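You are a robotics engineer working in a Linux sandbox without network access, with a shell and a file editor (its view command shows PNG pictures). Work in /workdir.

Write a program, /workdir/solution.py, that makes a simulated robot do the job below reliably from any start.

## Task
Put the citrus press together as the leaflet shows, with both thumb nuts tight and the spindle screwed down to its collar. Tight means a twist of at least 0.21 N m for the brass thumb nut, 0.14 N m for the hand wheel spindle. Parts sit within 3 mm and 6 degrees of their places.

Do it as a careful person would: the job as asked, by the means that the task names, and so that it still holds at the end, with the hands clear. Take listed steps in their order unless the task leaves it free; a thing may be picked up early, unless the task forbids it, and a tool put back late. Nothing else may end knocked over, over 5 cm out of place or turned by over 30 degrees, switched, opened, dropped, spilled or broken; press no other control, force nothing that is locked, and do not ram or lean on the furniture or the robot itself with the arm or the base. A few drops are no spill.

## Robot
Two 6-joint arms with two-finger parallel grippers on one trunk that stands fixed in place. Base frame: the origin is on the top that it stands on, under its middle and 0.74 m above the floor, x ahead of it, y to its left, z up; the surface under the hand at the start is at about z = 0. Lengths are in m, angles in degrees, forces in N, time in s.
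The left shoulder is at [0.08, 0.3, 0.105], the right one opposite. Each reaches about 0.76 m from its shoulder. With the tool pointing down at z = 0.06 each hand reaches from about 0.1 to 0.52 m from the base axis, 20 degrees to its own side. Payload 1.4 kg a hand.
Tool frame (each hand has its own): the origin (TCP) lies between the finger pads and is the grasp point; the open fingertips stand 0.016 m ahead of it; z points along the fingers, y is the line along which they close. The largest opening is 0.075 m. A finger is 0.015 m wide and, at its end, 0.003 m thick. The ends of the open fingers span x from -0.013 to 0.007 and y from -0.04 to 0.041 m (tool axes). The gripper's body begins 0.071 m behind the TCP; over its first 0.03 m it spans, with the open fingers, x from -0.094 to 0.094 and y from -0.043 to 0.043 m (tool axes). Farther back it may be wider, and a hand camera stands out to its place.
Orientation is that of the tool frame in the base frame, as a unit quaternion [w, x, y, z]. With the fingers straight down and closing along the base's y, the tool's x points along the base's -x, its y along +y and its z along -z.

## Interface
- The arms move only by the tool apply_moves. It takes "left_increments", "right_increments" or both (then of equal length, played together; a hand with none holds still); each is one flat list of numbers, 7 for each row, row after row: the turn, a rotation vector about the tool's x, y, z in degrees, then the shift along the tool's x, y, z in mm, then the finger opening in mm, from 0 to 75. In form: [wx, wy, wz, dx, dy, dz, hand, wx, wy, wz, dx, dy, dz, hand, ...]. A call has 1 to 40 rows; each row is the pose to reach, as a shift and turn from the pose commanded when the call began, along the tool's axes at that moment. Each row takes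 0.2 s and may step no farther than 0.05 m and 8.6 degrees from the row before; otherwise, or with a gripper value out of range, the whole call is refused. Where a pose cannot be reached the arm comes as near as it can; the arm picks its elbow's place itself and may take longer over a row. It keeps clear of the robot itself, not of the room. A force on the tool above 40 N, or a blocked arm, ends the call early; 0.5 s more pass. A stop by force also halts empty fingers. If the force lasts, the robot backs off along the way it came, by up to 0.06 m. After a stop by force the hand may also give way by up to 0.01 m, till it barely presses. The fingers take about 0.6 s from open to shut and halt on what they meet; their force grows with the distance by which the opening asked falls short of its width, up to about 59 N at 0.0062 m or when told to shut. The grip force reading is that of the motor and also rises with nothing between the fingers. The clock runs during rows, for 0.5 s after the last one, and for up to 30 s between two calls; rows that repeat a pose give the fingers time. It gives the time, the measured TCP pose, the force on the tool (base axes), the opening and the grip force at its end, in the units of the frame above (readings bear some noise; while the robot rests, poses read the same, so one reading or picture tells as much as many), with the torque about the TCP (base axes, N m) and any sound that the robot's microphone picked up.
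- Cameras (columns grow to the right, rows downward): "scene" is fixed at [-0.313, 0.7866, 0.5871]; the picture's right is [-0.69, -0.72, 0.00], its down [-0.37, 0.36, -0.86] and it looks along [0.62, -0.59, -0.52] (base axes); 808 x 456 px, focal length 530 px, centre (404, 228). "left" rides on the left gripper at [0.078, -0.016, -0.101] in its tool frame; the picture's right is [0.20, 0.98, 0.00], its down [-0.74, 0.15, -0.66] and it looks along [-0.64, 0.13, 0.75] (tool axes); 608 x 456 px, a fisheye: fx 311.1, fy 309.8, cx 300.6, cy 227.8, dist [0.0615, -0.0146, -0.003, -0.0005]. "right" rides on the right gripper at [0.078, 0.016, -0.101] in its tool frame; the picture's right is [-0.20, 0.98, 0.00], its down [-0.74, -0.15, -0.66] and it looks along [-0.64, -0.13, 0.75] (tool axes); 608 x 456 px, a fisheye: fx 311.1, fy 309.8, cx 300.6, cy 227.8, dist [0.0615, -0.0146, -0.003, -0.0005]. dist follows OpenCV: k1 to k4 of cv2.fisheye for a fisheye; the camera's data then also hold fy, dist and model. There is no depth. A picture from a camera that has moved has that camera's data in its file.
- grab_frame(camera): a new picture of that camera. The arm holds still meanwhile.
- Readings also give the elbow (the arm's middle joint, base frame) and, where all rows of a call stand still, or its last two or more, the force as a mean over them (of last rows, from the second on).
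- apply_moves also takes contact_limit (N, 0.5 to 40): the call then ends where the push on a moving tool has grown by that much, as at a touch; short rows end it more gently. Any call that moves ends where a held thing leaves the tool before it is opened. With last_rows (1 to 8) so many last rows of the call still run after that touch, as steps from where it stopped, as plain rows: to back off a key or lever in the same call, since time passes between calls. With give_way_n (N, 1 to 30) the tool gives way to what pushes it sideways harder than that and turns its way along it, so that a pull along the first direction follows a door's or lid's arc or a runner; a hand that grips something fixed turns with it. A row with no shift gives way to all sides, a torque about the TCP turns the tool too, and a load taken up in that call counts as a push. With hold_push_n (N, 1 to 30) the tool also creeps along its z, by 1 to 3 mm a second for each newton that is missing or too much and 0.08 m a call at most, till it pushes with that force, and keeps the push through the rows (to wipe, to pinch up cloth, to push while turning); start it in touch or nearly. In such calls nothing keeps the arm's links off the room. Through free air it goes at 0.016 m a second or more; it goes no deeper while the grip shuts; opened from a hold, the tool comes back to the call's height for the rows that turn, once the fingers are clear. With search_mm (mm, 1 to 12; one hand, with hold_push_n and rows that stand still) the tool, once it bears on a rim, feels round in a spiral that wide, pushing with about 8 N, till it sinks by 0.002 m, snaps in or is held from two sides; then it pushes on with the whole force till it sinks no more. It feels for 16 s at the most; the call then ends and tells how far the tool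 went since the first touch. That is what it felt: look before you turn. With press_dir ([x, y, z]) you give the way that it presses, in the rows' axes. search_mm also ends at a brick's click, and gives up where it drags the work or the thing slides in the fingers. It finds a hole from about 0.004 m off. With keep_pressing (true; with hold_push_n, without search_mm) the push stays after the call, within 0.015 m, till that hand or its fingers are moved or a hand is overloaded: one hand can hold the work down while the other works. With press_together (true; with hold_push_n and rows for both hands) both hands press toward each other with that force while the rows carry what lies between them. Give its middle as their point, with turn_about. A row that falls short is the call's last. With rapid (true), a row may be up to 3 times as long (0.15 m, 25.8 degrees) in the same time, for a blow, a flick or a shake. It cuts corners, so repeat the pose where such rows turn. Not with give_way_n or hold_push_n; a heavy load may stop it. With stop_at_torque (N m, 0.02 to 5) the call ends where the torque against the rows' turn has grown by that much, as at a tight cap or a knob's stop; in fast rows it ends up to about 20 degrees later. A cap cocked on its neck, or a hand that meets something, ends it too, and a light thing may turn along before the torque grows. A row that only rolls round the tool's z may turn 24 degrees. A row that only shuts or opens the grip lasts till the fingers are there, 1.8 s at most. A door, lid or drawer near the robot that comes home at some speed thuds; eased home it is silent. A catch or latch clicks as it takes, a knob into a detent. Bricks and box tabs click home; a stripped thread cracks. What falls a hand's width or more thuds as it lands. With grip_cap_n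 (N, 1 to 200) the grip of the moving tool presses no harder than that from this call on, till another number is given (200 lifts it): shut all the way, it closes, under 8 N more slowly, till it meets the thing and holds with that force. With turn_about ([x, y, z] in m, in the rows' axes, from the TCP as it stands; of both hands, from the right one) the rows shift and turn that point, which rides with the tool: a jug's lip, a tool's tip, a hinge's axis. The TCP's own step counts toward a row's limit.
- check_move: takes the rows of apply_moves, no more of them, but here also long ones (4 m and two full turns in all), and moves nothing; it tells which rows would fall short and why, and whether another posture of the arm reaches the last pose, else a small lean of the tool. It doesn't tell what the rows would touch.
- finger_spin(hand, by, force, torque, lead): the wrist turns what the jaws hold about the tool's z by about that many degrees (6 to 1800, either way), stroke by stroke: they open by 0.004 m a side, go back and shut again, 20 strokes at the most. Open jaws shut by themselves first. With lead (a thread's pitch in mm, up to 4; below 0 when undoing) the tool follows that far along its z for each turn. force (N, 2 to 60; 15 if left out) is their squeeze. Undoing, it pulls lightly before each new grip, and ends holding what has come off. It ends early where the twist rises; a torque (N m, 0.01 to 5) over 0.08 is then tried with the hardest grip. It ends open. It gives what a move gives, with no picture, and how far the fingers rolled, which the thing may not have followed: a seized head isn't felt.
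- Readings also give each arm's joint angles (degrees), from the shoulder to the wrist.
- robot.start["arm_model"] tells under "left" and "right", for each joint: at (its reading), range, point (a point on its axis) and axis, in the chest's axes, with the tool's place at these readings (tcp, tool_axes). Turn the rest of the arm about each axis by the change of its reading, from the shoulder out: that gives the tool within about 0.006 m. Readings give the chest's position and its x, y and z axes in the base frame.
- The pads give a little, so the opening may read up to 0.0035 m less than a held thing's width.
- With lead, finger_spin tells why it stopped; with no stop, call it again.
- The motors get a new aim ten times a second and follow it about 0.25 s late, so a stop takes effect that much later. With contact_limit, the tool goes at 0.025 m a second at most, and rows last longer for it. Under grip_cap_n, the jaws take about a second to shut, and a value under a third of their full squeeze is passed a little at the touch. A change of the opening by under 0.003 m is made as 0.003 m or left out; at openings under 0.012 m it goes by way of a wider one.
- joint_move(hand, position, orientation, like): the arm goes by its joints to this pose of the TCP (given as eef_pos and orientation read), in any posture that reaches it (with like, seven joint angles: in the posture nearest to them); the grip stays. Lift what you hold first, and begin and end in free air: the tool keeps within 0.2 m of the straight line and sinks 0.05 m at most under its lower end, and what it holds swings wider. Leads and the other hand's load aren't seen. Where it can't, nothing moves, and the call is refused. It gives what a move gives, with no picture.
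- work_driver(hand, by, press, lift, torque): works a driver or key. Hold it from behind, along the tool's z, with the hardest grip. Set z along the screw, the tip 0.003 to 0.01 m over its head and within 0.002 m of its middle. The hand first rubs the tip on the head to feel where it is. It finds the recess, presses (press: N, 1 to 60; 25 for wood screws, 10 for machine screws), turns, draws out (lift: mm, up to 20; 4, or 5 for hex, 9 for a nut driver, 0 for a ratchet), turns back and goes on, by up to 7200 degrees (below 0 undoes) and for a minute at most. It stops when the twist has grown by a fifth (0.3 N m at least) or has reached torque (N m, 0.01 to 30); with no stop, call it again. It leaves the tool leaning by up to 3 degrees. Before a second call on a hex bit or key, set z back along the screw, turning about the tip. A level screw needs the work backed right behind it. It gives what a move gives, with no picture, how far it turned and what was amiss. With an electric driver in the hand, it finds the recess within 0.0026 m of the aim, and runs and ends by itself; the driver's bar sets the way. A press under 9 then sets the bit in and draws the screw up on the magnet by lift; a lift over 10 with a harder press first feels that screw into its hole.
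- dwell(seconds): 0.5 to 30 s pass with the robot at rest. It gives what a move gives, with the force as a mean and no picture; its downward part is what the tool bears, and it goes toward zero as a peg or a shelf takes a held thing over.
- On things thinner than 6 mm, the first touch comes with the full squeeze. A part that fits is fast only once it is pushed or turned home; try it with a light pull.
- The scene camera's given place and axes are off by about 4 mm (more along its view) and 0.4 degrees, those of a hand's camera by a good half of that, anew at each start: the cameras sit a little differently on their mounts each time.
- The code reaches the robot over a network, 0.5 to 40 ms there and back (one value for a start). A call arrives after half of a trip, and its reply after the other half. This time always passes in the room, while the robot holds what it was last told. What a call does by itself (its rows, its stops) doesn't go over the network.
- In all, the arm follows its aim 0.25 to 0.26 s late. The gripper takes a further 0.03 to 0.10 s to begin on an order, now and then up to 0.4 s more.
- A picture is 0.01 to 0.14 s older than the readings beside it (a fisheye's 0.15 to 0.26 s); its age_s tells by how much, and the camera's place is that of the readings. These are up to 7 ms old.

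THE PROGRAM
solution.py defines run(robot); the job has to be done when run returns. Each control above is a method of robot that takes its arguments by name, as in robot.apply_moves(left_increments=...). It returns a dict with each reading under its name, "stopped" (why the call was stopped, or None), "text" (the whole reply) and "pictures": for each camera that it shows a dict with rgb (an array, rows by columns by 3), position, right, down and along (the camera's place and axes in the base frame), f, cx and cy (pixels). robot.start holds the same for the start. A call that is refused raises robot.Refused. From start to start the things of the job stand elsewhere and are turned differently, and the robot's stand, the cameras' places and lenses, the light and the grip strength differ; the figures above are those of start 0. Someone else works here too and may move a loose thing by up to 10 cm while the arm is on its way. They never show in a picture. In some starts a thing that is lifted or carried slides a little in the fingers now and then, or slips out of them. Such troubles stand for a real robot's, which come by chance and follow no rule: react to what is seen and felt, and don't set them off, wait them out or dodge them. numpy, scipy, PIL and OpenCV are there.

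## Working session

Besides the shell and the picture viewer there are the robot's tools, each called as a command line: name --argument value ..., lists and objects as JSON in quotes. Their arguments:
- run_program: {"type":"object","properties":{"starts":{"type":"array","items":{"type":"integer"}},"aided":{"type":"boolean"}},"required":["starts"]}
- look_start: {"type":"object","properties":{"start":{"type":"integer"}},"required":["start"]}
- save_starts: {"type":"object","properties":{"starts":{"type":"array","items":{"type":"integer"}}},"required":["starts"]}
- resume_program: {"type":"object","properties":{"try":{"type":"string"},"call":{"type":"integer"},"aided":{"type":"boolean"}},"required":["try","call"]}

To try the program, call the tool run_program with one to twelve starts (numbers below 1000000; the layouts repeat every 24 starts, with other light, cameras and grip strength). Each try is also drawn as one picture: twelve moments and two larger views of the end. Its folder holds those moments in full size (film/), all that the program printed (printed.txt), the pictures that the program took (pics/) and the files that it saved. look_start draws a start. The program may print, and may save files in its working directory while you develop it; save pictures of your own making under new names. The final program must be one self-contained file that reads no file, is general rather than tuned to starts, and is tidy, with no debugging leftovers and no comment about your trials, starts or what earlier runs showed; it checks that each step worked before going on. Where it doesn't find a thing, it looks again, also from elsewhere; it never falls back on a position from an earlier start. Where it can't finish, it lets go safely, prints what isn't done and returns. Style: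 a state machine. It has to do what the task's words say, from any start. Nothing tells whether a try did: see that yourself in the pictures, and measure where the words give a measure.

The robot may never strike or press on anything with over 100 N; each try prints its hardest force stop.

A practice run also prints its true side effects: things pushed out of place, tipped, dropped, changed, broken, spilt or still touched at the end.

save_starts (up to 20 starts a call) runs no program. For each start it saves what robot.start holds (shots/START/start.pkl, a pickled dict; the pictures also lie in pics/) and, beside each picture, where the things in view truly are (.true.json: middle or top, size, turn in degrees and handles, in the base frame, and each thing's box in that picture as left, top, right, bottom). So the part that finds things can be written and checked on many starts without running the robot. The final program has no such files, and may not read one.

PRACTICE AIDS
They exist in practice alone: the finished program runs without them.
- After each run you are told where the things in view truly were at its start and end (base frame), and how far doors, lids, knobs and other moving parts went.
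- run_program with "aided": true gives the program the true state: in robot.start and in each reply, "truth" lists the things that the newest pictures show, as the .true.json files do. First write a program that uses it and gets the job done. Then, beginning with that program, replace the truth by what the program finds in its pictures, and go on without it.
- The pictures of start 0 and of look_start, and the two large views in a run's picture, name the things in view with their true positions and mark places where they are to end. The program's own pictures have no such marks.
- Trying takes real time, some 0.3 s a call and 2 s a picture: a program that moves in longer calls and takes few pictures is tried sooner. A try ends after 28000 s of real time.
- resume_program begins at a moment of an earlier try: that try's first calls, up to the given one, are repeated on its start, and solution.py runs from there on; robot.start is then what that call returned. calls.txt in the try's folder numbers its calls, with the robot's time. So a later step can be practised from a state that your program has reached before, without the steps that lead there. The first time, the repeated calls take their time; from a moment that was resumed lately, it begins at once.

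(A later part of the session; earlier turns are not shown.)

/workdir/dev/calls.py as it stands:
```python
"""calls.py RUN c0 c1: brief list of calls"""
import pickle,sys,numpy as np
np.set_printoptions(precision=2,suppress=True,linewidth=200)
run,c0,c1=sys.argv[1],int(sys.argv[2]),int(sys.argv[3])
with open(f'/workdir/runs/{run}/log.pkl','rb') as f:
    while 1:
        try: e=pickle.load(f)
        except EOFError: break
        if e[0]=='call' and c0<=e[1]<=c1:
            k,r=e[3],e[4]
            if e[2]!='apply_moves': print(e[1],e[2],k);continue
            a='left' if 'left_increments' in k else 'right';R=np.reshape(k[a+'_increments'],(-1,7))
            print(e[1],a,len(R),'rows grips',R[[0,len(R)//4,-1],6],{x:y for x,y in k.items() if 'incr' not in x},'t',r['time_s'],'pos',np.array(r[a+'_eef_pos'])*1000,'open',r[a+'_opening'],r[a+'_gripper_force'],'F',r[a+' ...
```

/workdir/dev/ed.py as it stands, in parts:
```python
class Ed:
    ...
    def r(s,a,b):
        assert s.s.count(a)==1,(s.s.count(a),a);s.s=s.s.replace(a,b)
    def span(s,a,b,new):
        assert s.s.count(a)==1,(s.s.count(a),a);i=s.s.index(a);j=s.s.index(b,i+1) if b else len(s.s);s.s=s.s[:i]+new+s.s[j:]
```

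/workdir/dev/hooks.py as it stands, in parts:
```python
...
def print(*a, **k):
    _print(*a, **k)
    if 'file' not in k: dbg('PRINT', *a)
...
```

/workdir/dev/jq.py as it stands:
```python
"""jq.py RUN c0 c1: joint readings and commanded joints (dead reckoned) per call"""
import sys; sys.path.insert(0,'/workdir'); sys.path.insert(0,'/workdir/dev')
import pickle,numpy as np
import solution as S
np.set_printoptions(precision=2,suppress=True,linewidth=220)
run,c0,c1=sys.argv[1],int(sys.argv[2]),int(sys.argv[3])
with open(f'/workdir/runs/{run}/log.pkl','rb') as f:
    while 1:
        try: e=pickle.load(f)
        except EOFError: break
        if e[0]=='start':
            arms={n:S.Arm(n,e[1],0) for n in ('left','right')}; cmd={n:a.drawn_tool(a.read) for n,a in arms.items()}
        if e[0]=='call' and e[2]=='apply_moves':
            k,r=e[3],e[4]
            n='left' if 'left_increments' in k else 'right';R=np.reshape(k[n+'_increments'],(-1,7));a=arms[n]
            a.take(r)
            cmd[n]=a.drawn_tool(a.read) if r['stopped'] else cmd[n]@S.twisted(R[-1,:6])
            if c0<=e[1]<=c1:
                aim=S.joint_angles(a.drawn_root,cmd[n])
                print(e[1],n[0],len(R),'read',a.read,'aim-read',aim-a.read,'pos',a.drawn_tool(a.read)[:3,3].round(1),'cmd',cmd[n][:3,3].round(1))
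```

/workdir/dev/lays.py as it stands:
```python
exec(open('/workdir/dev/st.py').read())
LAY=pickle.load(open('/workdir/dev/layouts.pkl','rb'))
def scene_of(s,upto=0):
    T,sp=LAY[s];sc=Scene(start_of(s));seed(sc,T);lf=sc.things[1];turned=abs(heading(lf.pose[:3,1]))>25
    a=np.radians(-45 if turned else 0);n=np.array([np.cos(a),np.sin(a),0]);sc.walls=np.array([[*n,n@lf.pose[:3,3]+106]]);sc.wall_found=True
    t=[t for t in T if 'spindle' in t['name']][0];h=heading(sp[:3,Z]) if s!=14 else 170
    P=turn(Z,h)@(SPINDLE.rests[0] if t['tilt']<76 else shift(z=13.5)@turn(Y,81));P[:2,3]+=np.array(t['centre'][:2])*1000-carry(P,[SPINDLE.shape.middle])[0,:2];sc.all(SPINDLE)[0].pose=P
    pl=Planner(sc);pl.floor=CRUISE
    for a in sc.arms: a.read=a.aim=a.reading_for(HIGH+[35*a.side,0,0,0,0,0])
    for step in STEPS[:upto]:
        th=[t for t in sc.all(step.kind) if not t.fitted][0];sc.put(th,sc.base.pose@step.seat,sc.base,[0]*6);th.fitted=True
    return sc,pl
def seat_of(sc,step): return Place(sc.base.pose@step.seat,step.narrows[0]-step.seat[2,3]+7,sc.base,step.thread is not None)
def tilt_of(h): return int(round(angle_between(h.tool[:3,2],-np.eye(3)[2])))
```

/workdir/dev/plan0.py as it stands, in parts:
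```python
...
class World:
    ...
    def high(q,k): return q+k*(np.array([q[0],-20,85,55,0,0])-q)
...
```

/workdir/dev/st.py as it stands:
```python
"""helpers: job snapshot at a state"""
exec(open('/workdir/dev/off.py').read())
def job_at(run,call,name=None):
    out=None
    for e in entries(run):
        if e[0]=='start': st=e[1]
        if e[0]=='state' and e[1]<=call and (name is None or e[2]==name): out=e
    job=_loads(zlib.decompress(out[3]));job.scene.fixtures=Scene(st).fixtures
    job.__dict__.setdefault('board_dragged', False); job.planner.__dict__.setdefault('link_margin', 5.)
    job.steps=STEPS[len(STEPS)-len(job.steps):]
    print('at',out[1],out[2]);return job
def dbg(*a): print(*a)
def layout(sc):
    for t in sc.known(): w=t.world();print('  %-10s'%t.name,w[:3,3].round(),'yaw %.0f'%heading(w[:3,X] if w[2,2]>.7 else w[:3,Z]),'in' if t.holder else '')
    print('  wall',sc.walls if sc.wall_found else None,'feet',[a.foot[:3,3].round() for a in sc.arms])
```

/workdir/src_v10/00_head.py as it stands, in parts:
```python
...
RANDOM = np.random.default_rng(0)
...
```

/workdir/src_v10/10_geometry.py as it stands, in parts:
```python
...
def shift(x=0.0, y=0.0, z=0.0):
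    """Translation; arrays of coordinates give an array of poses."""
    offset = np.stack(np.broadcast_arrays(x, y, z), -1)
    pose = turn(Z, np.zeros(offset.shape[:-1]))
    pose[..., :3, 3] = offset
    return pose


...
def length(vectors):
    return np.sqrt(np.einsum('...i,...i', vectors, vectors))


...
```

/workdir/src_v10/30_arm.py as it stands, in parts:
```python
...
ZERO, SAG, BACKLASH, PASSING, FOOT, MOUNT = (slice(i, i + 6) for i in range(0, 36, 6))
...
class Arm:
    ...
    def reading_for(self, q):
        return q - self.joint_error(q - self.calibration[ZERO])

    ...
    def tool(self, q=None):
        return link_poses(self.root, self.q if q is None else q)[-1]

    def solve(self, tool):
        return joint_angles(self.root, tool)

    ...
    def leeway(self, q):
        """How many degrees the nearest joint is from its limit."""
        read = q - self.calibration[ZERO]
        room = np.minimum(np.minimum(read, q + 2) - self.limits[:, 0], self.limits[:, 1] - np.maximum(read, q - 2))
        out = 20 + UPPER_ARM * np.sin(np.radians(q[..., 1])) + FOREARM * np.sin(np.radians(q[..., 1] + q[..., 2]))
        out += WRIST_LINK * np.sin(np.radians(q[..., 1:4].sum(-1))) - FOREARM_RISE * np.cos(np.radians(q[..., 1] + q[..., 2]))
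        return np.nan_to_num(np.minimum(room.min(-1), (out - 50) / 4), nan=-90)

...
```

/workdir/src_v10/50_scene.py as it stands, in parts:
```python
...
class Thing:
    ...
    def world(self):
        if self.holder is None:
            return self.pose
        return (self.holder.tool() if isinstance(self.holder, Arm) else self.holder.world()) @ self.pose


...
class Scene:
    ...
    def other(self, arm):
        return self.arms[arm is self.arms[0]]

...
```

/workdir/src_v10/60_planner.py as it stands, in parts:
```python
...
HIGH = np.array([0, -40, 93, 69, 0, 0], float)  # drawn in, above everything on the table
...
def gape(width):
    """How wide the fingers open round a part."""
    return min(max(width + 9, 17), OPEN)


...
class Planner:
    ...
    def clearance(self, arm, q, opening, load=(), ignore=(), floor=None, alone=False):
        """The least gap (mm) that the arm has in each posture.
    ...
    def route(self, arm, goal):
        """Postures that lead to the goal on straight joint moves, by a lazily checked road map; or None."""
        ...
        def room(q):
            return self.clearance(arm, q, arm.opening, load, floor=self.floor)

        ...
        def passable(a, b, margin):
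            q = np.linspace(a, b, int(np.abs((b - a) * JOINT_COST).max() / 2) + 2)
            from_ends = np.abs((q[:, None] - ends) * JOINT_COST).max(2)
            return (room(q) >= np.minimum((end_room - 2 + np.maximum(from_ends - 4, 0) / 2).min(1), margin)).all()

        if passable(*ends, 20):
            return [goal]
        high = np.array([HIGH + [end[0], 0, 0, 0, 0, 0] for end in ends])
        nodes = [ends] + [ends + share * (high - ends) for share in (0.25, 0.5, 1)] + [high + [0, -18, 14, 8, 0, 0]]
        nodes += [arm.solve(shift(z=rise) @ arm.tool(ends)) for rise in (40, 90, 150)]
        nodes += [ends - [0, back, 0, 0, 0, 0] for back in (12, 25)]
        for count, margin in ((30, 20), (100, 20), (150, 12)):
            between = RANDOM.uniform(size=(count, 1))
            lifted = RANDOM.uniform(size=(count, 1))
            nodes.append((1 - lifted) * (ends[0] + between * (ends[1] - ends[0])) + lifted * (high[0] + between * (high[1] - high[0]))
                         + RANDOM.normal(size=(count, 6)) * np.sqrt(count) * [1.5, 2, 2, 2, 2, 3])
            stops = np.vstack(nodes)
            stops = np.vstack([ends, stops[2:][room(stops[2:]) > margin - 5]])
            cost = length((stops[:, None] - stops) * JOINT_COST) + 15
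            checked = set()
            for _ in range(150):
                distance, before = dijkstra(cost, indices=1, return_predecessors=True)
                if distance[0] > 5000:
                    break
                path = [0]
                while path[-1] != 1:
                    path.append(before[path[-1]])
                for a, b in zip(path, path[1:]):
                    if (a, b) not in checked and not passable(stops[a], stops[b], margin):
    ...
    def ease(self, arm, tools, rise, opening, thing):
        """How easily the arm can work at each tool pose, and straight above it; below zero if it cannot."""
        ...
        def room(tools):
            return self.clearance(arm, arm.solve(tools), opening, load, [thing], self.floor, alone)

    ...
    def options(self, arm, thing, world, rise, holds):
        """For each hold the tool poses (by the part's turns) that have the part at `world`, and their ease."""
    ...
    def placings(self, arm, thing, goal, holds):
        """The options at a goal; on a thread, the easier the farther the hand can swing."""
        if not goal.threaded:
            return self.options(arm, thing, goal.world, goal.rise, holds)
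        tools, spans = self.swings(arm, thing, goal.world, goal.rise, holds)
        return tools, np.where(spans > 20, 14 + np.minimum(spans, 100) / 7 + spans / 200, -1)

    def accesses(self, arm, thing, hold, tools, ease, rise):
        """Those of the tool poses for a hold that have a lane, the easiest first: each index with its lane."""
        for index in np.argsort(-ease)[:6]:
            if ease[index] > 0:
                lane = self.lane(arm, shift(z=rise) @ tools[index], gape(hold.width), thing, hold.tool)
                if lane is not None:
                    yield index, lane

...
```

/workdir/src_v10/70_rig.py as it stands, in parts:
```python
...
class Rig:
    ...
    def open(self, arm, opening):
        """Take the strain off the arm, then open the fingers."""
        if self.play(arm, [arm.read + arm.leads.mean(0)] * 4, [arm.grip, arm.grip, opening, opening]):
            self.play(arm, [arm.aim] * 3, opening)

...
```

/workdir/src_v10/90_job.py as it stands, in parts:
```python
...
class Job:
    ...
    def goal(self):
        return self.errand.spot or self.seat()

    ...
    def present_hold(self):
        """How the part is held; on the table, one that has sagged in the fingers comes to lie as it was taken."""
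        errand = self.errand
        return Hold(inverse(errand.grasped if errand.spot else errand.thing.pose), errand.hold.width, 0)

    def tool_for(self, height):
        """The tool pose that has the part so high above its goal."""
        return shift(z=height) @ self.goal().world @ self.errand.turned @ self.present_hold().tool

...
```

```bash
cd /workdir; awk -F'[][ ]' '$2>=400 && $2<=445' runs/021_start49/dbg.txt | grep -v " see "; cat > /tmp/t2.py <<'EOF'
exec(open('/workdir/dev/st.py').read())
job=job_at('021_start49',428,'recover');sc,pl=job.scene,job.planner;layout(sc)
e=job.errand;arm,thing=e.arm,e.thing;goal,hold=job.goal(),job.present_hold()
print(arm.q,arm.read,arm.leeway(arm.q),tilt_of(e.hold) if 'tilt_of' in globals() else '', arm.calibration[ZERO])
q=arm.solve(job.tool_for(goal.rise));print(q,arm.leeway(q))
job=job_at('021_start49',415,'deliver');sc,pl=job.scene,job.planner
e=job.errand;arm,thing=e.arm,e.thing;goal,hold=job.goal(),job.present_hold()
(tools,),(ease,)=pl.placings(arm,thing,goal,[hold]);print(ease)
q=arm.solve(shift(z=goal.rise)@tools);print(np.c_[q,arm.leeway(q),ease][ease>0])
EOF
python3 /tmp/t2.py; python3 dev/calls.py 021_start49 416 431
```

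```text
[400 981s]   tighten False swung 43 Tz 0.47 - 0.08 grip 55.8
[402 984s]     [([364, 159, 236], -146.0, 0)]
[404 991s]   tighten True swung 21 Tz -0.09 - 0.08 grip 55.6
[406 994s]     [([364, 159, 236], -152.0, 0)]
[407 996s] check cpu 56
[408 996s]   sits rise 0.4 aside 0.5 tilt 0.3 [([364, 159, 236], -152.0, 0)]
[408 996s]   sits rise 0.4 aside 0.5 tilt 0.3 [([364, 159, 236], -152.0, 0)]
[408 996s] choose cpu 56
[408 996s] reach nut left tilt 44 w 28  cpu 56
[413 1009s] grasp cpu 57
[414 1011s]   gripped nut 26.3 of 28
[415 1014s] deliver cpu 57
[416 1014s]   in hand True [-1.1 -0.1  0.9  0.3 -0.4 -1.5]
[418 1023s] line_up cpu 57
[420 1030s]   in hand True [-0.3 -0.3  0.1  0.  -0.3 -1.3]
[421 1030s]   miss 2.67 sd [0.44 0.26 0.21]
[427 1036s]   in hand True [-0.  -0.5 -0.2 -0.4 -0.2 -0.7]
[428 1036s]   miss 2.09 sd [0.62 0.47 0.3 ]
[428 1036s] PRINT line_up: the left arm cannot reach there
[428 1036s] recover cpu 58
[429 1043s] retreat cpu 58
[429 1043s] PRINT retreat: the left arm cannot reach there
[429 1043s] recover cpu 58
[429 1043s] retreat cpu 58
[429 1043s] deliver cpu 58
[430 1043s]   in hand True [ 0.4 -0.5 -0.5 -0.7 -0.1 -0.2]
[432 1047s] line_up cpu 58
[434 1053s]   in hand True [ 0.3 -0.2 -0.4 -0.5 -0.1 -0.6]
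[435 1053s]   miss 4.29 sd [0.36 0.16 0.2 ]
[441 1060s]   in hand True [ 0.2 -0.3 -0.3 -0.6 -0.  -0.3]
[442 1060s]   miss 0.25 sd [0.41 0.19 0.24]
[442 1060s] lower cpu 60
[443 1063s]   sink 8.0 radius 0 -> 7.63 [0.86 0.96]
[443 1063s] start_thread cpu 60
[444 1064s]   push 8.66
[445 1068s]   started 52.5 7.52
[445 1068s] release cpu 60
at 428 recover
  base       [438. 144.   0.] yaw 167 
  leaflet    [591. 461.   0.] yaw -90 
  peg board  [473. -96.  -0.] yaw -108 
  yoke       [438. 144. 214.] yaw -13 in
  sieve      [437. 144.  54.] yaw 69 in
  cone       [437. 146. 128.] yaw 47 in
  nut        [509. 127. 245.] yaw -171 in
  nut        [367. 161. 229.] yaw 167 in
  sleeve     [367. 160. 124.] yaw -88 in
  sleeve     [508. 127. 124.] yaw -88 in
  spindle    [283.  20.   4.] yaw -14 
  cradle     [437. 145. 112.] yaw -13 in
  funnel     [438. 145.  96.] yaw -13 in
  cup        [437. 143.  18.] yaw -28 in
  dome       [437. 144. 130.] yaw 152 in
  wall [[  1.  -0.   0. 697.]] feet [array([ 60., 300.,   0.]), array([  60., -300.,    0.])]
[-27.98  40.05  23.96  83.39  28.36 -36.63] [-28.06  39.07  23.52  84.86  28.82 -38.39] 2.930588318206688  [ 0.03  0.44  0.22 -1.68 -0.23  1.77]
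[-27.87    nan    nan    nan  28.13 -36.64] -90.0
at 415 deliver
[21.76 22.87 23.98 -1.   -1.   -1.   -1.   -1.   -1.   -1.   -1.   -1.   -1.   -1.   -1.   -1.   -1.   -1.   -1.   -1.   -1.   -1.   -1.   -1.   -1.   -1.   -1.   -1.   -1.   -1.   -1.   -1.   -1.
 -1.   -1.   -1.   -1.   -1.   -1.   -1.   -1.   -1.   -1.   -1.   17.33 18.44 19.54 20.65]
[[-24.1   25.83  48.76  64.22  12.35 -14.28  22.18  21.76]
 [-25.6   28.36  44.42  67.96  18.3  -21.29  18.44  22.87]
 [-26.96  32.47  37.14  73.86  23.89 -28.67  12.54  23.98]
 [-17.63  25.67  49.13  63.84 -12.69  12.44  22.56  17.33]
 [-19.22  24.33  51.35  61.89  -6.48   5.7   24.51  18.44]
 [-20.86  23.92  52.    61.32  -0.15  -0.91  25.08  19.54]
 [-22.51  24.41  51.17  62.08   6.16  -7.53  24.33  20.65]]
416 grab_frame {'camera': 'left'}
417 left 32 rows grips [0. 0. 0.] {} t 1021.3 pos [490.7 146.6 282.5] open 0.026 56.0 F [-4.6, 2.5, -4.8]  []
418 left 7 rows grips [0. 0. 0.] {} t 1023.2 pos [505.4 129.2 265.8] open 0.026 55.8 F [5.5, -2.4, 3.6]  []
419 right 28 rows grips [75. 75. 75.] {} t 1029.6 pos [465.8 -13.9 303.4] open 0.0748 0.0 F [2.0, 0.2, 4.3]  []
420 grab_frame {'camera': 'left'}
421 grab_frame {'camera': 'right'}
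422 left 3 rows grips [0. 0. 0.] {} t 1031.2 pos [504.  130.  270.4] open 0.026 55.8 F [1.1, 0.2, 0.8]  []
423 left 6 rows grips [0. 0. 0.] {} t 1032.9 pos [502.2 128.3 267.6] open 0.026 56.1 F [-0.1, -0.6, -0.3]  []
424 left 3 rows grips [0. 0. 0.] {} t 1034.1 pos [503.3 127.6 260.5] open 0.026 56.8 F [7.1, -4.8, 4.8]  []
425 left 3 rows grips [0. 0. 0.] {} t 1035.2 pos [503.  128.3 269. ] open 0.026 56.2 F [-0.8, -0.5, -0.7]  []
426 left 3 rows grips [0. 0. 0.] {} t 1036.3 pos [503.5 127.3 261.4] open 0.026 55.7 F [3.1, -1.7, 1.4]  []
427 grab_frame {'camera': 'left'}
428 grab_frame {'camera': 'right'}
429 right 28 rows grips [75. 75. 75.] {} t 1042.9 pos [ -50.2 -604.4  356.5] open 0.0748 0.1 F [1.1, -1.0, -2.4]  []
430 grab_frame {'camera': 'left'}
431 left 6 rows grips [0. 0. 0.] {} t 1044.8 pos [503.  129.9 281.5] open 0.026 55.8 F [4.6, -2.5, 2.3]  []
```

```bash
cd /workdir; python3 dev/calls.py 021_start53 574 586; python3 dev/jq.py 021_start53 574 586;  python3 dev/calls.py 021_start65 485 497; python3 dev/jq.py 021_start65 485 497
```

```text
574 right 18 rows grips [49.  0.  0.] {'grip_cap_n': 8.0} t 1382.2 pos [549.6  -9.8 238.4] open 0.0273 11.8 F [-2.9, -3.3, 0.7]  []
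575 right 18 rows grips [ 0. 49. 49.] {} t 1386.6 pos [554.4  -7.9 237.7] open 0.0493 0.0 F [9.1, 2.1, 5.5]  []
576 right 3 rows grips [49. 49. 49.] {} t 1387.7 pos [554.2  -8.1 230.9] open 0.0493 0.0 F [-11.8, -2.3, -7.2]  []
577 right 3 rows grips [49. 49. 49.] {} t 1388.8 pos [555.3  -7.3 235.4] open 0.0493 0.2 F [4.4, 0.5, 1.4]  []
578 right 18 rows grips [49.  0.  0.] {'grip_cap_n': 8.0} t 1394.5 pos [548.7  -8.2 233.6] open 0.0269 8.6 F [-0.9, -2.8, 0.2]  []
579 right 18 rows grips [ 0. 49. 49.] {} t 1398.9 pos [554.8  -7.3 237. ] open 0.0489 0.2 F [-6.4, -0.5, -4.2]  []
580 right 3 rows grips [49. 49. 49.] {} t 1400.0 pos [553.7  -6.3 237.2] open 0.0489 0.0 F [5.9, 1.3, 3.1]  []
581 right 3 rows grips [49. 49. 49.] {} t 1401.2 pos [554.7  -6.2 231.2] open 0.0489 0.1 F [-10.9, -3.0, -5.0]  []
582 right 3 rows grips [49. 49. 49.] {} t 1402.4 pos [555.9  -7.2 232.5] open 0.0489 0.1 F [6.2, 2.4, 2.7]  []
583 right 3 rows grips [49. 49. 49.] {} t 1403.5 pos [553.7  -6.7 230.1] open 0.0489 0.1 F [-0.1, 0.1, -0.5]  []
584 right 3 rows grips [49. 49. 49.] {} t 1404.7 pos [554.4  -6.  239.8] open 0.0489 0.1 F [6.6, 2.0, 2.6]  []
585 right 4 rows grips [49.  49.  48.9] {} t 1406.0 pos [555.   -5.9 241.3] open 0.0489 0.0 F [-6.0, -1.3, -5.0]  []
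586 right 10 rows grips [48.9 48.9 48.9] {} t 1408.5 pos [531.3  34.2 253.7] open 0.0489 0.1 F [-9.1, -3.4, -7.1]  []
574 r 18 read [ 41.99  38.72  46.7   41.59 -47.79  22.2 ] aim-read [ 0.07  0.38 -0.74  0.66 -0.55  0.3 ] pos [549.6  -9.8 238.4] cmd [549.5 -10.4 238.7]
575 r 18 read [ 20.04  37.32  49.39  39.18  46.18 -29.61] aim-read [-0.01  0.08  0.05 -0.12  0.02  0.14] pos [554.4  -7.9 237.7] cmd [554.7  -7.8 236.9]
576 r 3 read [ 20.02  37.84  49.49  39.67  46.19 -29.61] aim-read [ 0.04 -0.31 -0.03 -0.59 -0.    0.12] pos [554.2  -8.1 230.9] cmd [554.8  -7.4 235.6]
577 r 3 read [ 20.06  37.48  49.65  38.76  46.19 -29.61] aim-read [ 0.04 -0.06 -0.22  0.14  0.01  0.1 ] pos [555.3  -7.3 235.4] cmd [554.8  -7.  237.1]
578 r 18 read [ 42.1   38.92  47.05  41.73 -47.48  22.31] aim-read [ 0.07  0.23 -1.05  0.45 -0.87  0.14] pos [548.7  -8.2 233.6] cmd [549.1  -9.3 238.3]
579 r 18 read [ 20.14  37.12  49.96  38.54  45.89 -29.41] aim-read [-0.    0.32 -0.5   0.45  0.3  -0.11] pos [554.8  -7.3 237. ] cmd [554.5  -6.8 236.5]
580 r 3 read [ 20.22  37.39  49.37  39.17  46.2  -29.7 ] aim-read [-0.08  0.24 -0.08  0.    0.11  0.08] pos [553.7  -6.3 237.2] cmd [554.5  -6.6 235.6]
581 r 3 read [ 20.19  37.98  49.35  39.35  46.19 -29.71] aim-read [-0.06 -0.28  0.01 -0.19  0.1   0.11] pos [554.7  -6.2 231.2] cmd [554.6  -6.6 234.3]
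582 r 3 read [ 20.04  37.87  49.49  38.9   46.21 -29.4 ] aim-read [ 0.07 -0.33 -0.04  0.17  0.06 -0.18] pos [555.9  -7.2 232.5] cmd [554.5  -6.9 235.6]
583 r 3 read [ 20.23  37.71  49.86  39.35  45.99 -29.71] aim-read [-0.08 -0.3  -0.39 -0.19  0.29  0.03] pos [553.7  -6.7 230.1] cmd [553.8  -6.8 236.3]
584 r 3 read [ 20.1   37.74  48.46  39.43  46.67 -29.51] aim-read [ 0.   -0.39  0.89 -0.35 -0.32 -0.14] pos [554.4  -6.  239.8] cmd [554.1  -6.9 238.1]
585 r 4 read [ 20.09  37.93  47.88  39.66  46.68 -29.51] aim-read [-0.   -0.48  0.55 -0.41  0.   -0.07] pos [555.   -5.9 241.3] cmd [554.3  -6.2 243.2]
586 r 10 read [ 25.6   36.6   47.58  38.78  42.19 -25.5 ] aim-read [ 0.08  0.15 -1.78  0.79 -0.31  0.03] pos [531.3  34.2 253.7] cmd [531.7  34.5 262. ]
485 grab_frame {'camera': 'left'}
486 left 27 rows grips [49. 49. 49.] {} t 1283.8 pos [501.7 119.5 244.7] open 0.0492 0.1 F [3.8, -3.2, 2.2]  []
487 left 13 rows grips [49. 49. 49.] {} t 1287.0 pos [505.2 115.3 245.4] open 0.0492 0.1 F [4.9, -7.4, 4.8]  []
488 left 3 rows grips [0. 0. 0.] {'grip_cap_n': 200} t 1288.3 pos [505.3 114.5 245.2] open 0.0264 54.2 F [0.5, 0.1, 0.1]  []
489 left 27 rows grips [0. 0. 0.] {'stop_at_torque': 0.84} t 1296.3 pos [505.4 117.4 246.3] open 0.0268 53.8 F [-1.4, 1.0, 0.5] stopped in row 19 (left hand): the torque grew by the amount asked; th []
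490 left 12 rows grips [ 0. 49. 49.] {} t 1299.6 pos [503.9 114.5 246.8] open 0.0488 0.0 F [1.7, -4.2, 2.8]  []
491 left 3 rows grips [49. 49. 49.] {} t 1301.0 pos [504.5 115.  241.7] open 0.0488 0.1 F [-5.2, 8.8, -7.1]  []
492 left 3 rows grips [49. 49. 49.] {} t 1302.2 pos [504.5 114.9 241.9] open 0.0488 0.2 F [-5.0, 7.2, -5.5]  []
493 left 3 rows grips [49. 49. 49.] {} t 1303.3 pos [504.3 114.6 242.1] open 0.0488 0.1 F [-4.9, 8.3, -5.3]  []
494 left 3 rows grips [49. 49. 49.] {} t 1304.6 pos [506.2 114.6 240.2] open 0.0488 0.0 F [-5.2, 6.2, -3.5]  []
495 left 6 rows grips [49. 49. 49.] {} t 1306.5 pos [507.  114.3 240.3] open 0.0488 0.0 F [-0.8, 0.6, -1.1]  []
496 left 4 rows grips [49.  49.  48.8] {} t 1307.8 pos [506.8 113.8 240. ] open 0.0488 0.0 F [2.6, -3.5, 2.0]  []
497 left 6 rows grips [48.8 48.8 48.8] {} t 1309.6 pos [516.1 118.1 269.4] open 0.0488 0.0 F [-3.2, 3.7, -4.2]  []
486 l 27 read [-28.82   1.31 101.04  10.73  21.8   -9.8 ] aim-read [ 0.32 -1.1   1.1  -1.25 -1.2   0.88] pos [501.7 119.5 244.7] cmd [500.1 120.3 248.6]
487 l 13 read [-38.7   32.83  50.55  69.43  64.89 -61.29] aim-read [-0.2  -0.7   1.37 -1.18 -0.03  0.19] pos [505.2 115.3 245.4] cmd [504.3 113.9 244.9]
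488 l 3 read [-38.74  32.88  50.49  69.4   64.8  -61.4 ] aim-read [-0.15 -0.75  1.43 -1.14  0.06  0.3 ] pos [505.3 114.5 245.2] cmd [504.3 113.9 244.9]
489 l 27 read [-32.4    4.79  97.1   13.1   34.9  -17.1 ] aim-read [ 0.  0.  0.  0. -0.  0.] pos [505.4 117.4 246.3] cmd [505.4 117.4 246.3]
490 l 12 read [-38.8   31.94  51.67  68.4   64.51 -60.7 ] aim-read [-0.12  0.33  0.07  0.04  0.31 -0.53] pos [503.9 114.5 246.8] cmd [504.3 113.6 244.5]
491 l 3 read [-38.81  32.25  52.43  68.16  65.01 -61.19] aim-read [-0.09  0.2  -0.87  0.46 -0.05 -0.22] pos [504.5 115.  241.7] cmd [504.6 113.8 244.1]
492 l 3 read [-38.73  32.28  52.15  68.36  64.6  -61.09] aim-read [-0.15  0.35 -0.77  0.44  0.28 -0.5 ] pos [504.5 114.9 241.9] cmd [504.9 113.6 243.3]
493 l 3 read [-38.81  32.65  51.49  69.11  64.81 -61.6 ] aim-read [-0.07  0.16 -0.29 -0.13  0.16 -0.17] pos [504.3 114.6 242.1] cmd [505.1 113.5 242.9]
494 l 3 read [-38.69  32.79  51.83  68.34  64.9  -61.29] aim-read [-0.19  0.2  -0.82  0.82  0.07 -0.47] pos [506.2 114.6 240.2] cmd [505.3 113.4 242.2]
495 l 6 read [-38.72  33.68  50.38  69.49  65.2  -61.5 ] aim-read [-0.19 -0.54  0.46 -0.15 -0.23 -0.26] pos [507.  114.3 240.3] cmd [505.3 113.2 241.8]
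496 l 4 read [-38.79  33.69  50.44  69.45  65.2  -61.49] aim-read [-0.11 -0.21  0.64 -0.45 -0.01 -0.22] pos [506.8 113.8 240. ] cmd [506.5 112.9 238.7]
497 l 6 read [-37.53  40.76  31.1   79.53  64.3  -58.39] aim-read [-0.09 -0.37 -0.71  0.78  0.31 -0.51] pos [516.1 118.1 269.4] cmd [513.8 119.6 275.5]
```

```bash
cd /workdir; grep -v " see " runs/021_start65/dbg.txt | awk -F'[][ ]' '$2>=539 && $2<=615' | grep -v "recover\|choose"; cat > /tmp/t3.py <<'EOF'
exec(open('/workdir/dev/lays.py').read())
for run,c in (('021_start65',567),('021_start50',108)):
    job=job_at(run,c,'reach');sc,pl=job.scene,job.planner;layout(sc)
    e=job.errand;arm,thing,hold=e.arm,e.thing,e.hold
    o=sc.other(arm);o.read=o.aim=o.reading_for(o.aside)
    (tools,),(ease,)=pl.options(arm,thing,thing.world(),e.start.rise,[hold]);print(arm.name,tilt_of(hold),ease[ease>0],pl.link_margin,arm.q,arm.opening)
    for idx,lane in pl.accesses(arm,thing,hold,tools,ease,e.start.rise):
        way=lane+[shift(z=e.start.rise)@tools[idx]];g=arm.solve(way[0]);t0=time.time()
        print(idx,len(lane),way[0][:3,3].round(),way[0][:3,2],g.round(),arm.leeway(g),pl.clearance(arm,g,arm.opening,floor=pl.floor),pl.clearance(arm,g,gape(hold.width),floor=pl.floor),why(sc,arm,g,arm.opening),pl.route(arm,g),time.time()-t0)
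EOF
python3 /tmp/t3.py
```

```text
[539 1414s]   sits rise 0.8 aside 0.1 tilt 0.2 [([432, 239, 236], 111.0, 0), ([508, 117, 236], 24.0, 0)]
[539 1414s]   sits rise 0.8 aside 0.1 tilt 0.2 [([432, 239, 236], 111.0, 0), ([508, 117, 236], 24.0, 0)]
[539 1414s] reach spindle right tilt 84 w 48  cpu 82
[540 1420s] PRINT reach: the right hand finds no way there for the spindle
[541 1427s] reach spindle left tilt 30 w 48 relay cpu 88
[560 1465s] grasp cpu 90
[561 1467s]   gripped spindle 49.0 of 48
[562 1470s] deliver cpu 90
[563 1470s]   in hand True [ 0.1  1.8 -0.4 -0.6  0.4  0.6]
[564 1473s] set_down cpu 90
[565 1477s] release cpu 90
[567 1481s] reach spindle right tilt 84 w 48  cpu 90
[568 1489s] PRINT reach: the right hand finds no way there for the spindle
[569 1500s] reach spindle right tilt 84 w 48  cpu 100
[569 1500s] PRINT reach: the right hand finds no way there for the spindle
[570 1510s] reach spindle right tilt 84 w 48  cpu 109
[570 1510s] PRINT reach: the right hand finds no way there for the spindle
[571 1520s] reach spindle right tilt 84 w 48  cpu 118
[571 1520s] PRINT reach: the right hand finds no way there for the spindle
[572 1529s] reach spindle right tilt 92 w 48  cpu 126
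[572 1529s] PRINT reach: the right hand finds no way there for the spindle
[573 1538s] reach spindle left tilt 40 w 48 relay cpu 133
[580 1555s] grasp cpu 134
[581 1556s]   gripped spindle 48.2 of 48
[582 1559s] deliver cpu 134
[583 1559s]   in hand True [ 0.8  0.4  0.5 -1.3  0.3  1. ]
[584 1565s] set_down cpu 135
[585 1569s] release cpu 135
[587 1573s] reach spindle left tilt 60 w 48  cpu 135
[594 1588s] grasp cpu 136
[595 1590s]   gripped spindle 48.4 of 48
[596 1593s] deliver cpu 136
[597 1593s]   in hand True [ 0.  -2.2 -0.   1.2  0.  -0.3]
[599 1601s] line_up cpu 136
[600 1601s]   in hand True [-0.  -2.3  0.   1.1  0.  -0.3]
[600 1601s]   miss 2.96 sd [0.38 0.32 0.13]
[605 1609s]   in hand True [-0.1 -2.4  0.1  1.2 -0.  -0.3]
[605 1609s]   miss 0.49 sd [0.37 0.31 0.13]
[605 1609s] lower cpu 140
[606 1611s]   sink 33.0 radius 0 -> 32.89 [-0.31  0.32]
[606 1611s] start_thread cpu 140
[607 1612s]   push 27.5
[608 1614s]   push 18.13
[609 1615s]   push 10.67
[610 1616s]   push 10.61
[611 1621s]   started 97.5 10.15
[611 1621s] release cpu 140
[613 1625s] check cpu 140
[614 1625s]   sits rise 10.7 aside 0.8 tilt 0.9 [([470, 178, 239], 124.0, 0)]
[614 1625s]   sits rise 10.7 aside 0.8 tilt 0.9 [([470, 178, 239], 124.0, 0)]
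[614 1625s] take_up cpu 140
at 567 reach
  base       [456. 181.   0.] yaw 122 
  leaflet    [790. 194.   0.] yaw -136 
  peg board  [230. -83.  -0.] yaw -148 
  yoke       [457. 181. 214.] yaw -58 in
  sieve      [456. 181.  54.] yaw -20 in
  cone       [456. 182. 128.] yaw -13 in
  nut        [419. 243. 229.] yaw 122 in
  nut        [494. 120. 229.] yaw 122 in
  sleeve     [418. 242. 125.] yaw -118 in
  sleeve     [494. 121. 125.] yaw -73 in
  spindle    [412. -61.   4.] yaw 101 
  cradle     [456. 181. 112.] yaw 122 in
  funnel     [455. 181.  97.] yaw -50 in
  cup        [456. 182.  18.] yaw 10 in
  dome       [457. 181. 131.] yaw 107 in
  wall [[  0.71  -0.71   0.   527.62]] feet [array([ 60., 300.,   0.]), array([  60., -300.,    0.])]
right 84 [20.14 23.69 27.24 30.12] 5.0 [-110.08    0.62   54.03   80.27    0.01   -0.02] 75.0
47 0 [400.  -0. 101.] [-0.04  0.2  -0.98] [ 43.  43.  50.  81.  11. -58.] 9.308508545471582 [27.5] [27.5] [(29, 'wall', 42, [404, -106, 189]), (33, 'yoke', 43, [445, 52, 280])] None 1.4238255023956299
46 0 [399.  -0. 101.] [ 0.09  0.23 -0.97] [ 44.  35.  65.  68.   7. -54.] 21.794275235487945 [30.] [30.] [(30, 'wall', 42, [388, -108, 186]), (41, 'spindle', 0, [363, -7, 82])] None 1.2343149185180664
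45 0 [399.  -0. 101.] [ 0.22  0.24 -0.95] [ 46.  28.  76.  57.   2. -51.] 32.67950646474861 [27.] [29.22] [(32, 'wall', 42, [373, -109, 181]), (36, 'spindle', 0, [365, -5, 78])] None 1.4594056606292725
44 0 [398.  -0. 101.] [ 0.34  0.25 -0.91] [ 48.  23.  85.  47.  -3. -49.] 42.727521416275565 [22.8] [26.08] [(31, 'spindle', 0, [367, -4, 73]), (33, 'wall', 42, [359, -109, 174])] None 1.4825372695922852
at 108 reach
  base       [251.   7.   0.] yaw -179 
  leaflet    [579. 353.   0.] yaw -90 
  peg board  [405. -95.  -0.] yaw -95 
  yoke       [429. 384.   0.] yaw 97 
  sieve      [251.   8.  55.] yaw -149 in
  cone       [  19. -129.   -0.] yaw -0 
  nut        [273. 106.   0.] yaw 0 
  nut        [503.   2.  -0.] yaw 0 
  sleeve     [410. -33.  10.] yaw -95 
  sleeve     [406. -84.  10.] yaw -95 
  spindle    [472. 137.   3.] yaw -95 
  cradle     [323. 325.  -0.] yaw 93 
  funnel     [ 298. -125.   -0.] yaw -0 
  cup        [252.   8.  18.] yaw 31 in
  dome       [ 254. -274.   -0.] yaw 0 
  wall [[  1.     0.02   0.   691.07]] feet [array([ 60., 300.,  -0.]), array([  60., -300.,   -0.])]
left 38 [30.81] 5.0 [-59.22  25.08  76.01  70.58  -5.65  29.76] 67.8
0 0 [290. 338.  91.] [ 0.28  0.55 -0.79] [ -6. -18. 130.  52.  35. -63.] 33.44601765533503 [27.34] [27.34] [(45, 'fix', 50, [32, 299, 382]), (57, 'wall', 43, [321, 271, 267])] None 1.0349857807159424
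```

```bash
cd /workdir; cat > /tmp/t3.py <<'EOF'
exec(open('/workdir/dev/lays.py').read())
for run,c,g in (('021_start65',567,[46,28,76,57,2,-51.]),('021_start50',108,[-6,-18,130,52,35,-63.])):
    job=job_at(run,c,'reach');sc,pl=job.scene,job.planner
    e=job.errand;arm,thing,hold=e.arm,e.thing,e.hold
    o=sc.other(arm);o.read=o.aim=o.reading_for(o.aside);g=np.array(g)
    P=[arm.q,HIGH+[arm.q[0],0,0,0,0,0],HIGH+[g[0],0,0,0,0,0],g]
    for a,b in zip(P,P[1:]):
        for q in np.linspace(a,b,10): print(q.round(),pl.clearance(arm,q,arm.opening,floor=pl.floor),why(sc,arm,q,arm.opening))
        print()
EOF
python3 /tmp/t3.py
```

```text
at 567 reach
[-110.    1.   54.   80.    0.   -0.] [17.42] [(17, 'wall', 13, [-12, -636, 453]), (45, 'fix', 50, [51, -323, 417])]
[-110.   -4.   58.   79.    0.   -0.] [18.66] [(19, 'wall', 13, [-5, -618, 457]), (45, 'fix', 50, [58, -303, 417])]
[-110.   -8.   63.   78.    0.   -0.] [19.9] [(20, 'wall', 13, [1, -601, 459]), (45, 'fix', 50, [65, -284, 415])]
[-110.  -13.   67.   77.    0.   -0.] [21.12] [(21, 'wall', 13, [7, -583, 460]), (45, 'fix', 50, [73, -264, 411])]
[-110.  -17.   71.   75.    0.   -0.] [22.32] [(22, 'wall', 13, [14, -566, 459]), (45, 'fix', 50, [80, -245, 406])]
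[-110.  -22.   76.   74.    0.   -0.] [23.49] [(23, 'wall', 13, [20, -549, 456]), (49, 'fix', 50, [87, -227, 399])]
[-110.  -26.   80.   73.    0.   -0.] [24.62] [(25, 'wall', 13, [26, -533, 452]), (48, 'spindle', 50, [93, -209, 390])]
[-110.  -31.   84.   72.    0.   -0.] [25.7] [(26, 'wall', 13, [32, -517, 447]), (46, 'spindle', 50, [100, -192, 380])]
[-110.  -35.   89.   70.    0.   -0.] [26.74] [(27, 'wall', 13, [38, -502, 441]), (45, 'spindle', 50, [106, -175, 369])]
[-110.  -40.   93.   69.    0.    0.] [27.71] [(28, 'wall', 13, [43, -487, 433]), (45, 'spindle', 50, [112, -160, 356])]

[-110.  -40.   93.   69.    0.    0.] [27.71] [(28, 'wall', 13, [43, -487, 433]), (45, 'spindle', 50, [112, -160, 356])]
[-93. -40.  93.  69.   0.   0.] [21.9] [(22, 'wall', 13, [100, -484, 434]), (45, 'spindle', 51, [69, -151, 305])]
[-75. -40.  93.  69.   0.   0.] [17.38] [(17, 'wall', 1, [150, -489, 338]), (45, 'spindle', 51, [24, -156, 304])]
[-58. -40.  93.  69.   0.   0.] [15.5] [(16, 'wall', 1, [202, -454, 339]), (45, 'spindle', 51, [-17, -174, 303])]
[-41. -40.  93.  69.   0.   0.] [15.68] [(16, 'wall', 16, [191, -463, 338]), (45, 'spindle', 50, [-53, -203, 352])]
[-23. -40.  93.  69.   0.   0.] [16.07] [(16, 'wall', 16, [234, -417, 339]), (51, 'spindle', 50, [-77, -241, 352])]
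[ -6. -40.  93.  69.   0.   0.] [19.35] [(19, 'wall', 16, [261, -361, 339]), (58, 'dome', 55, [54, -301, 142])]
[ 11. -40.  93.  69.   0.   0.] [24.51] [(25, 'wall', 28, [246, -313, 436]), (58, 'dome', 55, [54, -304, 142])]
[ 29. -40.  93.  69.   0.   0.] [30.] [(31, 'wall', 28, [242, -257, 436]), (58, 'dome', 55, [55, -308, 142])]
[ 46. -40.  93.  69.   0.   0.] [30.] [(39, 'wall', 29, [191, -236, 378]), (58, 'dome', 55, [57, -311, 142])]

[ 46. -40.  93.  69.   0.   0.] [30.] [(39, 'wall', 29, [191, -236, 378]), (58, 'dome', 55, [57, -311, 142])]
[ 46. -32.  91.  68.   0.  -6.] [30.] [(39, 'wall', 29, [221, -210, 377]), (58, 'dome', 55, [61, -307, 146])]
[ 46. -25.  89.  66.   0. -11.] [30.] [(38, 'wall', 29, [252, -182, 371]), (50, 'fix', 50, [3, -359, 391])]
[ 46. -17.  87.  65.   1. -17.] [30.] [(38, 'wall', 29, [282, -155, 360]), (45, 'fix', 50, [29, -332, 403])]
[ 46. -10.  85.  64.   1. -23.] [30.] [(38, 'wall', 29, [311, -127, 343]), (45, 'fix', 50, [56, -304, 410])]
[ 46.  -2.  84.  62.   1. -28.] [30.] [(38, 'wall', 29, [340, -99, 321]), (45, 'fix', 50, [83, -276, 412])]
[ 46.   5.  82.  61.   1. -34.] [30.] [(37, 'wall', 42, [284, -154, 269]), (45, 'fix', 51, [91, -268, 367])]
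[ 46.  13.  80.  60.   2. -40.] [30.] [(35, 'wall', 42, [315, -138, 245]), (50, 'fix', 51, [115, -244, 362])]
[ 46.  20.  78.  58.   2. -45.] [30.] [(33, 'wall', 42, [345, -123, 217]), (48, 'spindle', 50, [163, -194, 388])]
[ 46.  28.  76.  57.   2. -51.] [30.] [(32, 'wall', 42, [372, -109, 183]), (38, 'spindle', 0, [366, -4, 81])]

at 108 reach
[-59.  25.  76.  71.  -6.  30.] [20.5] [(20, 'base', 14, [298, -20, 180]), (24, 'sieve', 15, [217, -26, 100])]
[-59.  18.  78.  70.  -5.  26.] [5.5] [(6, 'base', 29, [196, -10, 214]), (45, 'spindle', 51, [101, 211, 357])]
[-59.  11.  80.  70.  -4.  23.] [-8.7] [(-9, 'base', 29, [185, 5, 245]), (45, 'spindle', 50, [99, 213, 405])]
[-59.   3.  82.  70.  -4.  20.] [-10.5] [(-10, 'base', 22, [181, 10, 238]), (45, 'fix', 51, [67, 267, 368])]
[-59.  -4.  84.  70.  -3.  17.] [-2.5] [(-2, 'base', 18, [185, 8, 241]), (45, 'fix', 50, [61, 277, 413])]
[-59. -11.  85.  70.  -3.  13.] [19.3] [(19, 'base', 16, [176, 23, 259]), (45, 'fix', 50, [42, 309, 410])]
[-59. -18.  87.  70.  -2.  10.] [30.] [(45, 'fix', 50, [23, 340, 403]), (51, 'base', 16, [164, 41, 282])]
[-59. -26.  89.  69.  -1.   7.] [30.] [(53, 'fix', 50, [5, 371, 391]), (62, 'base', 54, [40, 317, 195])]
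[-59. -33.  91.  69.  -1.   3.] [30.] [(60, 'fix', 45, [75, 252, 507]), (60, 'spindle', 45, [75, 252, 507])]
[-59. -40.  93.  69.   0.   0.] [30.] [(60, 'fix', 45, [52, 290, 502]), (62, 'base', 53, [12, 363, 219])]

[-59. -40.  93.  69.   0.   0.] [30.] [(60, 'fix', 45, [52, 290, 502]), (62, 'base', 53, [12, 363, 219])]
[-53. -40.  93.  69.   0.   0.] [30.] [(60, 'fix', 45, [53, 290, 502]), (62, 'base', 53, [5, 359, 219])]
[-47. -40.  93.  69.   0.   0.] [30.] [(60, 'fix', 45, [54, 291, 502]), (62, 'base', 53, [-1, 354, 219])]
[-41. -40.  93.  69.   0.   0.] [30.] [(60, 'fix', 45, [55, 292, 502]), (62, 'base', 53, [-6, 348, 219])]
[-36. -40.  93.  69.   0.   0.] [30.] [(60, 'fix', 45, [55, 292, 502]), (62, 'base', 53, [-11, 342, 219])]
[-30. -40.  93.  69.   0.   0.] [30.] [(60, 'fix', 45, [56, 293, 502]), (62, 'base', 53, [-15, 335, 219])]
[-24. -40.  93.  69.   0.   0.] [30.] [(60, 'fix', 45, [56, 294, 502]), (62, 'base', 53, [-19, 328, 218])]
[-18. -40.  93.  69.   0.   0.] [30.] [(60, 'fix', 45, [57, 295, 502]), (62, 'base', 53, [-22, 321, 218])]
[-12. -40.  93.  69.   0.   0.] [30.] [(60, 'fix', 45, [57, 296, 502]), (62, 'base', 53, [-24, 313, 218])]
[ -6. -40.  93.  69.   0.   0.] [30.] [(60, 'fix', 45, [57, 297, 502]), (62, 'base', 53, [-25, 305, 218])]

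[ -6. -40.  93.  69.   0.   0.] [30.] [(60, 'fix', 45, [57, 297, 502]), (62, 'base', 53, [-25, 305, 218])]
[ -6. -38.  97.  67.   4.  -7.] [30.] [(60, 'fix', 45, [87, 294, 490]), (62, 'base', 53, [-20, 305, 223])]
[ -6. -35. 101.  65.   8. -14.] [30.] [(60, 'fix', 45, [115, 291, 476]), (62, 'base', 53, [-15, 304, 226])]
[ -6. -33. 105.  63.  12. -21.] [30.] [(62, 'base', 54, [18, 301, 188]), (62, 'fix', 46, [98, 293, 444])]
[ -6. -30. 109.  61.  16. -28.] [30.] [(59, 'fix', 50, [-41, 307, 376]), (61, 'wall', 28, [321, 274, 330])]
[ -6. -28. 114.  60.  19. -35.] [30.] [(52, 'fix', 50, [-27, 306, 379]), (59, 'wall', 28, [334, 286, 300])]
[ -6. -25. 118.  58.  23. -42.] [30.] [(48, 'fix', 50, [-12, 304, 381]), (57, 'wall', 28, [343, 298, 270])]
[ -6. -23. 122.  56.  27. -49.] [30.] [(45, 'fix', 50, [2, 303, 382]), (57, 'wall', 28, [347, 311, 241])]
[ -6. -20. 126.  54.  31. -56.] [30.] [(45, 'fix', 50, [16, 301, 382]), (57, 'wall', 28, [347, 323, 213])]
[ -6. -18. 130.  52.  35. -63.] [29.33] [(45, 'fix', 50, [30, 300, 381]), (57, 'wall', 43, [320, 269, 270])]
```

```bash
cd /workdir; cat > dev/ed_tmp.py <<'EOF'
exec(open('dev/ed.py').read())
with Ed('src/60_planner.py') as e:
    e.span("        for count, margin in ((30, 20), (100, 20), (150, 12)):","            cost = length((stops",
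'''        for count, margin in ((30, 20), (0, 20), (100, 20), (0, 12), (50, 12), (200, 12)):
            between, lifted = RANDOM.uniform(size=(2, count, 1))
            strewn = (1 - lifted) * (ends[0] + between * (ends[1] - ends[0])) + lifted * (high[0] + between * (high[1] - high[0]))
            stops = np.vstack(nodes + [strewn + RANDOM.normal(size=(count, 6)) * np.sqrt(count) * [1.5, 2, 2, 2, 2, 3]])
            stops = np.vstack([ends, stops[room(stops) > margin - 5]])
''')
    e.r("nodes = [ends] + [ends + share","nodes = [ends + share")
    e.r("for _ in range(150):","for _ in range(200 + count):")
EOF
python3 dev/ed_tmp.py; cat > /tmp/t3.py <<'EOF'
exec(open('/workdir/dev/lays.py').read())
for run,c,g in (('021_start65',567,[46,28,76,57,2,-51.]),('021_start50',108,[-6,-18,130,52,35,-63.])):
    job=job_at(run,c,'reach');sc,pl=job.scene,job.planner
    e=job.errand;arm,thing,hold=e.arm,e.thing,e.hold
    o=sc.other(arm);o.read=o.aim=o.reading_for(o.aside);g=np.array(g)
    for k in range(5):
        t0=time.time();r=pl.route(arm,g);print(np.round(r) if r else None,time.time()-t0)
    for rise in (10,20,40,90,150):
        q=arm.solve(shift(z=rise)@arm.tool());print(rise,q.round(),pl.clearance(arm,q,arm.opening,floor=pl.floor),why(sc,arm,q,arm.opening))
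EOF
python3 /tmp/t3.py
```

```text
at 567 reach
[[-110.  -40.   93.   69.    0.    0.]
 [  46.  -40.   93.   69.    0.    0.]
 [  46.   28.   76.   57.    2.  -51.]] 2.8945934772491455
[[-110.  -40.   93.   69.    0.    0.]
 [  46.  -40.   93.   69.    0.    0.]
 [  46.   28.   76.   57.    2.  -51.]] 2.6814582347869873
[[-110.  -40.   93.   69.    0.    0.]
 [  46.  -40.   93.   69.    0.    0.]
 [  46.   28.   76.   57.    2.  -51.]] 1.8152236938476562
[[-110.  -40.   93.   69.    0.    0.]
 [  46.  -40.   93.   69.    0.    0.]
 [  46.   28.   76.   57.    2.  -51.]] 2.379286527633667
[[-110.  -40.   93.   69.    0.    0.]
 [  46.  -40.   93.   69.    0.    0.]
 [  46.   28.   76.   57.    2.  -51.]] 2.4449033737182617
10 [-110.    3.   47.   84.   -0.    0.] [17.42] [(17, 'wall', 13, [-12, -636, 463]), (45, 'fix', 50, [48, -332, 417])]
20 [-110.    7.   39.   89.   -0.    0.] [17.42] [(17, 'wall', 13, [-12, -636, 473]), (45, 'fix', 50, [43, -344, 415])]/workdir/src/10_geometry.py:111: RuntimeWarning: invalid value encountered in cast
  return self.gaps[row.astype(int), column.astype(int)]
Traceback (most recent call last):
  File "/tmp/t3.py", line 9, in <module>
    q=arm.solve(shift(z=rise)@arm.tool());print(rise,q.round(),pl.clearance(arm,q,arm.opening,floor=pl.floor),why(sc,arm,q,arm.opening))
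                                                                                                              ~~~^^^^^^^^^^^^^^^^^^^^^^
  File "<string>", line 61, in why
  File "/workdir/src/10_geometry.py", line 212, in gap
    return np.min([solid.gap(points) for solid in self.solids], 0)
                   ~~~~~~~~~^^^^^^^^
  File "/workdir/src/10_geometry.py", line 111, in gap
    return self.gaps[row.astype(int), column.astype(int)]
           ~~~~~~~~~^^^^^^^^^^^^^^^^^^^^^^^^^^^^^^^^^^^^^
IndexError: index -9223372036854775808 is out of bounds for axis 0 with size 701
```

```bash
cd /workdir; sed -i "s/(('021_start65',567,\[46,28,76,57,2,-51.\]),('021_start50',108,\[-6,-18,130,52,35,-63.\]))/(('021_start50',108,[-6,-18,130,52,35,-63.]),)/; s/(10,20,40,90,150)/(10,20,40,60,90)/" /tmp/t3.py; python3 /tmp/t3.py
```

```text
at 108 reach
[[-62. -31.  73.  30. -15.   2.]
 [ -6. -18. 130.  52.  35. -63.]] 0.8623647689819336
[[-59. -11.  93.  37.  -3. -28.]
 [-26. -17. 108.  48.  -2. -23.]
 [ -6. -18. 130.  52.  35. -63.]] 0.6441590785980225
[[-57. -21.  88.  29. -23. -21.]
 [ -6. -18. 130.  52.  35. -63.]] 0.5652790069580078
[[-55.  -4.  58.  44. -13.   5.]
 [ -6. -18. 130.  52.  35. -63.]] 0.6838996410369873
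[[-65.  -4.  68.  63. -42.  15.]
 [ -6. -18. 130.  52.  35. -63.]] 0.6299233436584473
10 [-59.  25.  73.  73.  -6.  30.] [20.5] [(20, 'base', 14, [298, -20, 190]), (32, 'sieve', 15, [217, -26, 110])]
20 [-59.  26.  71.  75.  -6.  30.] [20.5] [(20, 'base', 14, [298, -20, 200]), (41, 'sieve', 15, [217, -26, 120])]
40 [-59.  27.  65.  80.  -6.  30.] [20.5] [(20, 'base', 14, [298, -20, 220]), (47, 'spindle', 51, [120, 179, 342])]
60 [-59.  28.  58.  86.  -6.  30.] [-30.] [(22, 'base', 14, [298, -20, 240]), (47, 'spindle', 51, [124, 174, 339])]
90 [-59.  32.  43.  96.  -6.  30.] [-30.] [(26, 'base', 10, [298, -24, 252]), (50, 'spindle', 51, [133, 159, 329])]
```

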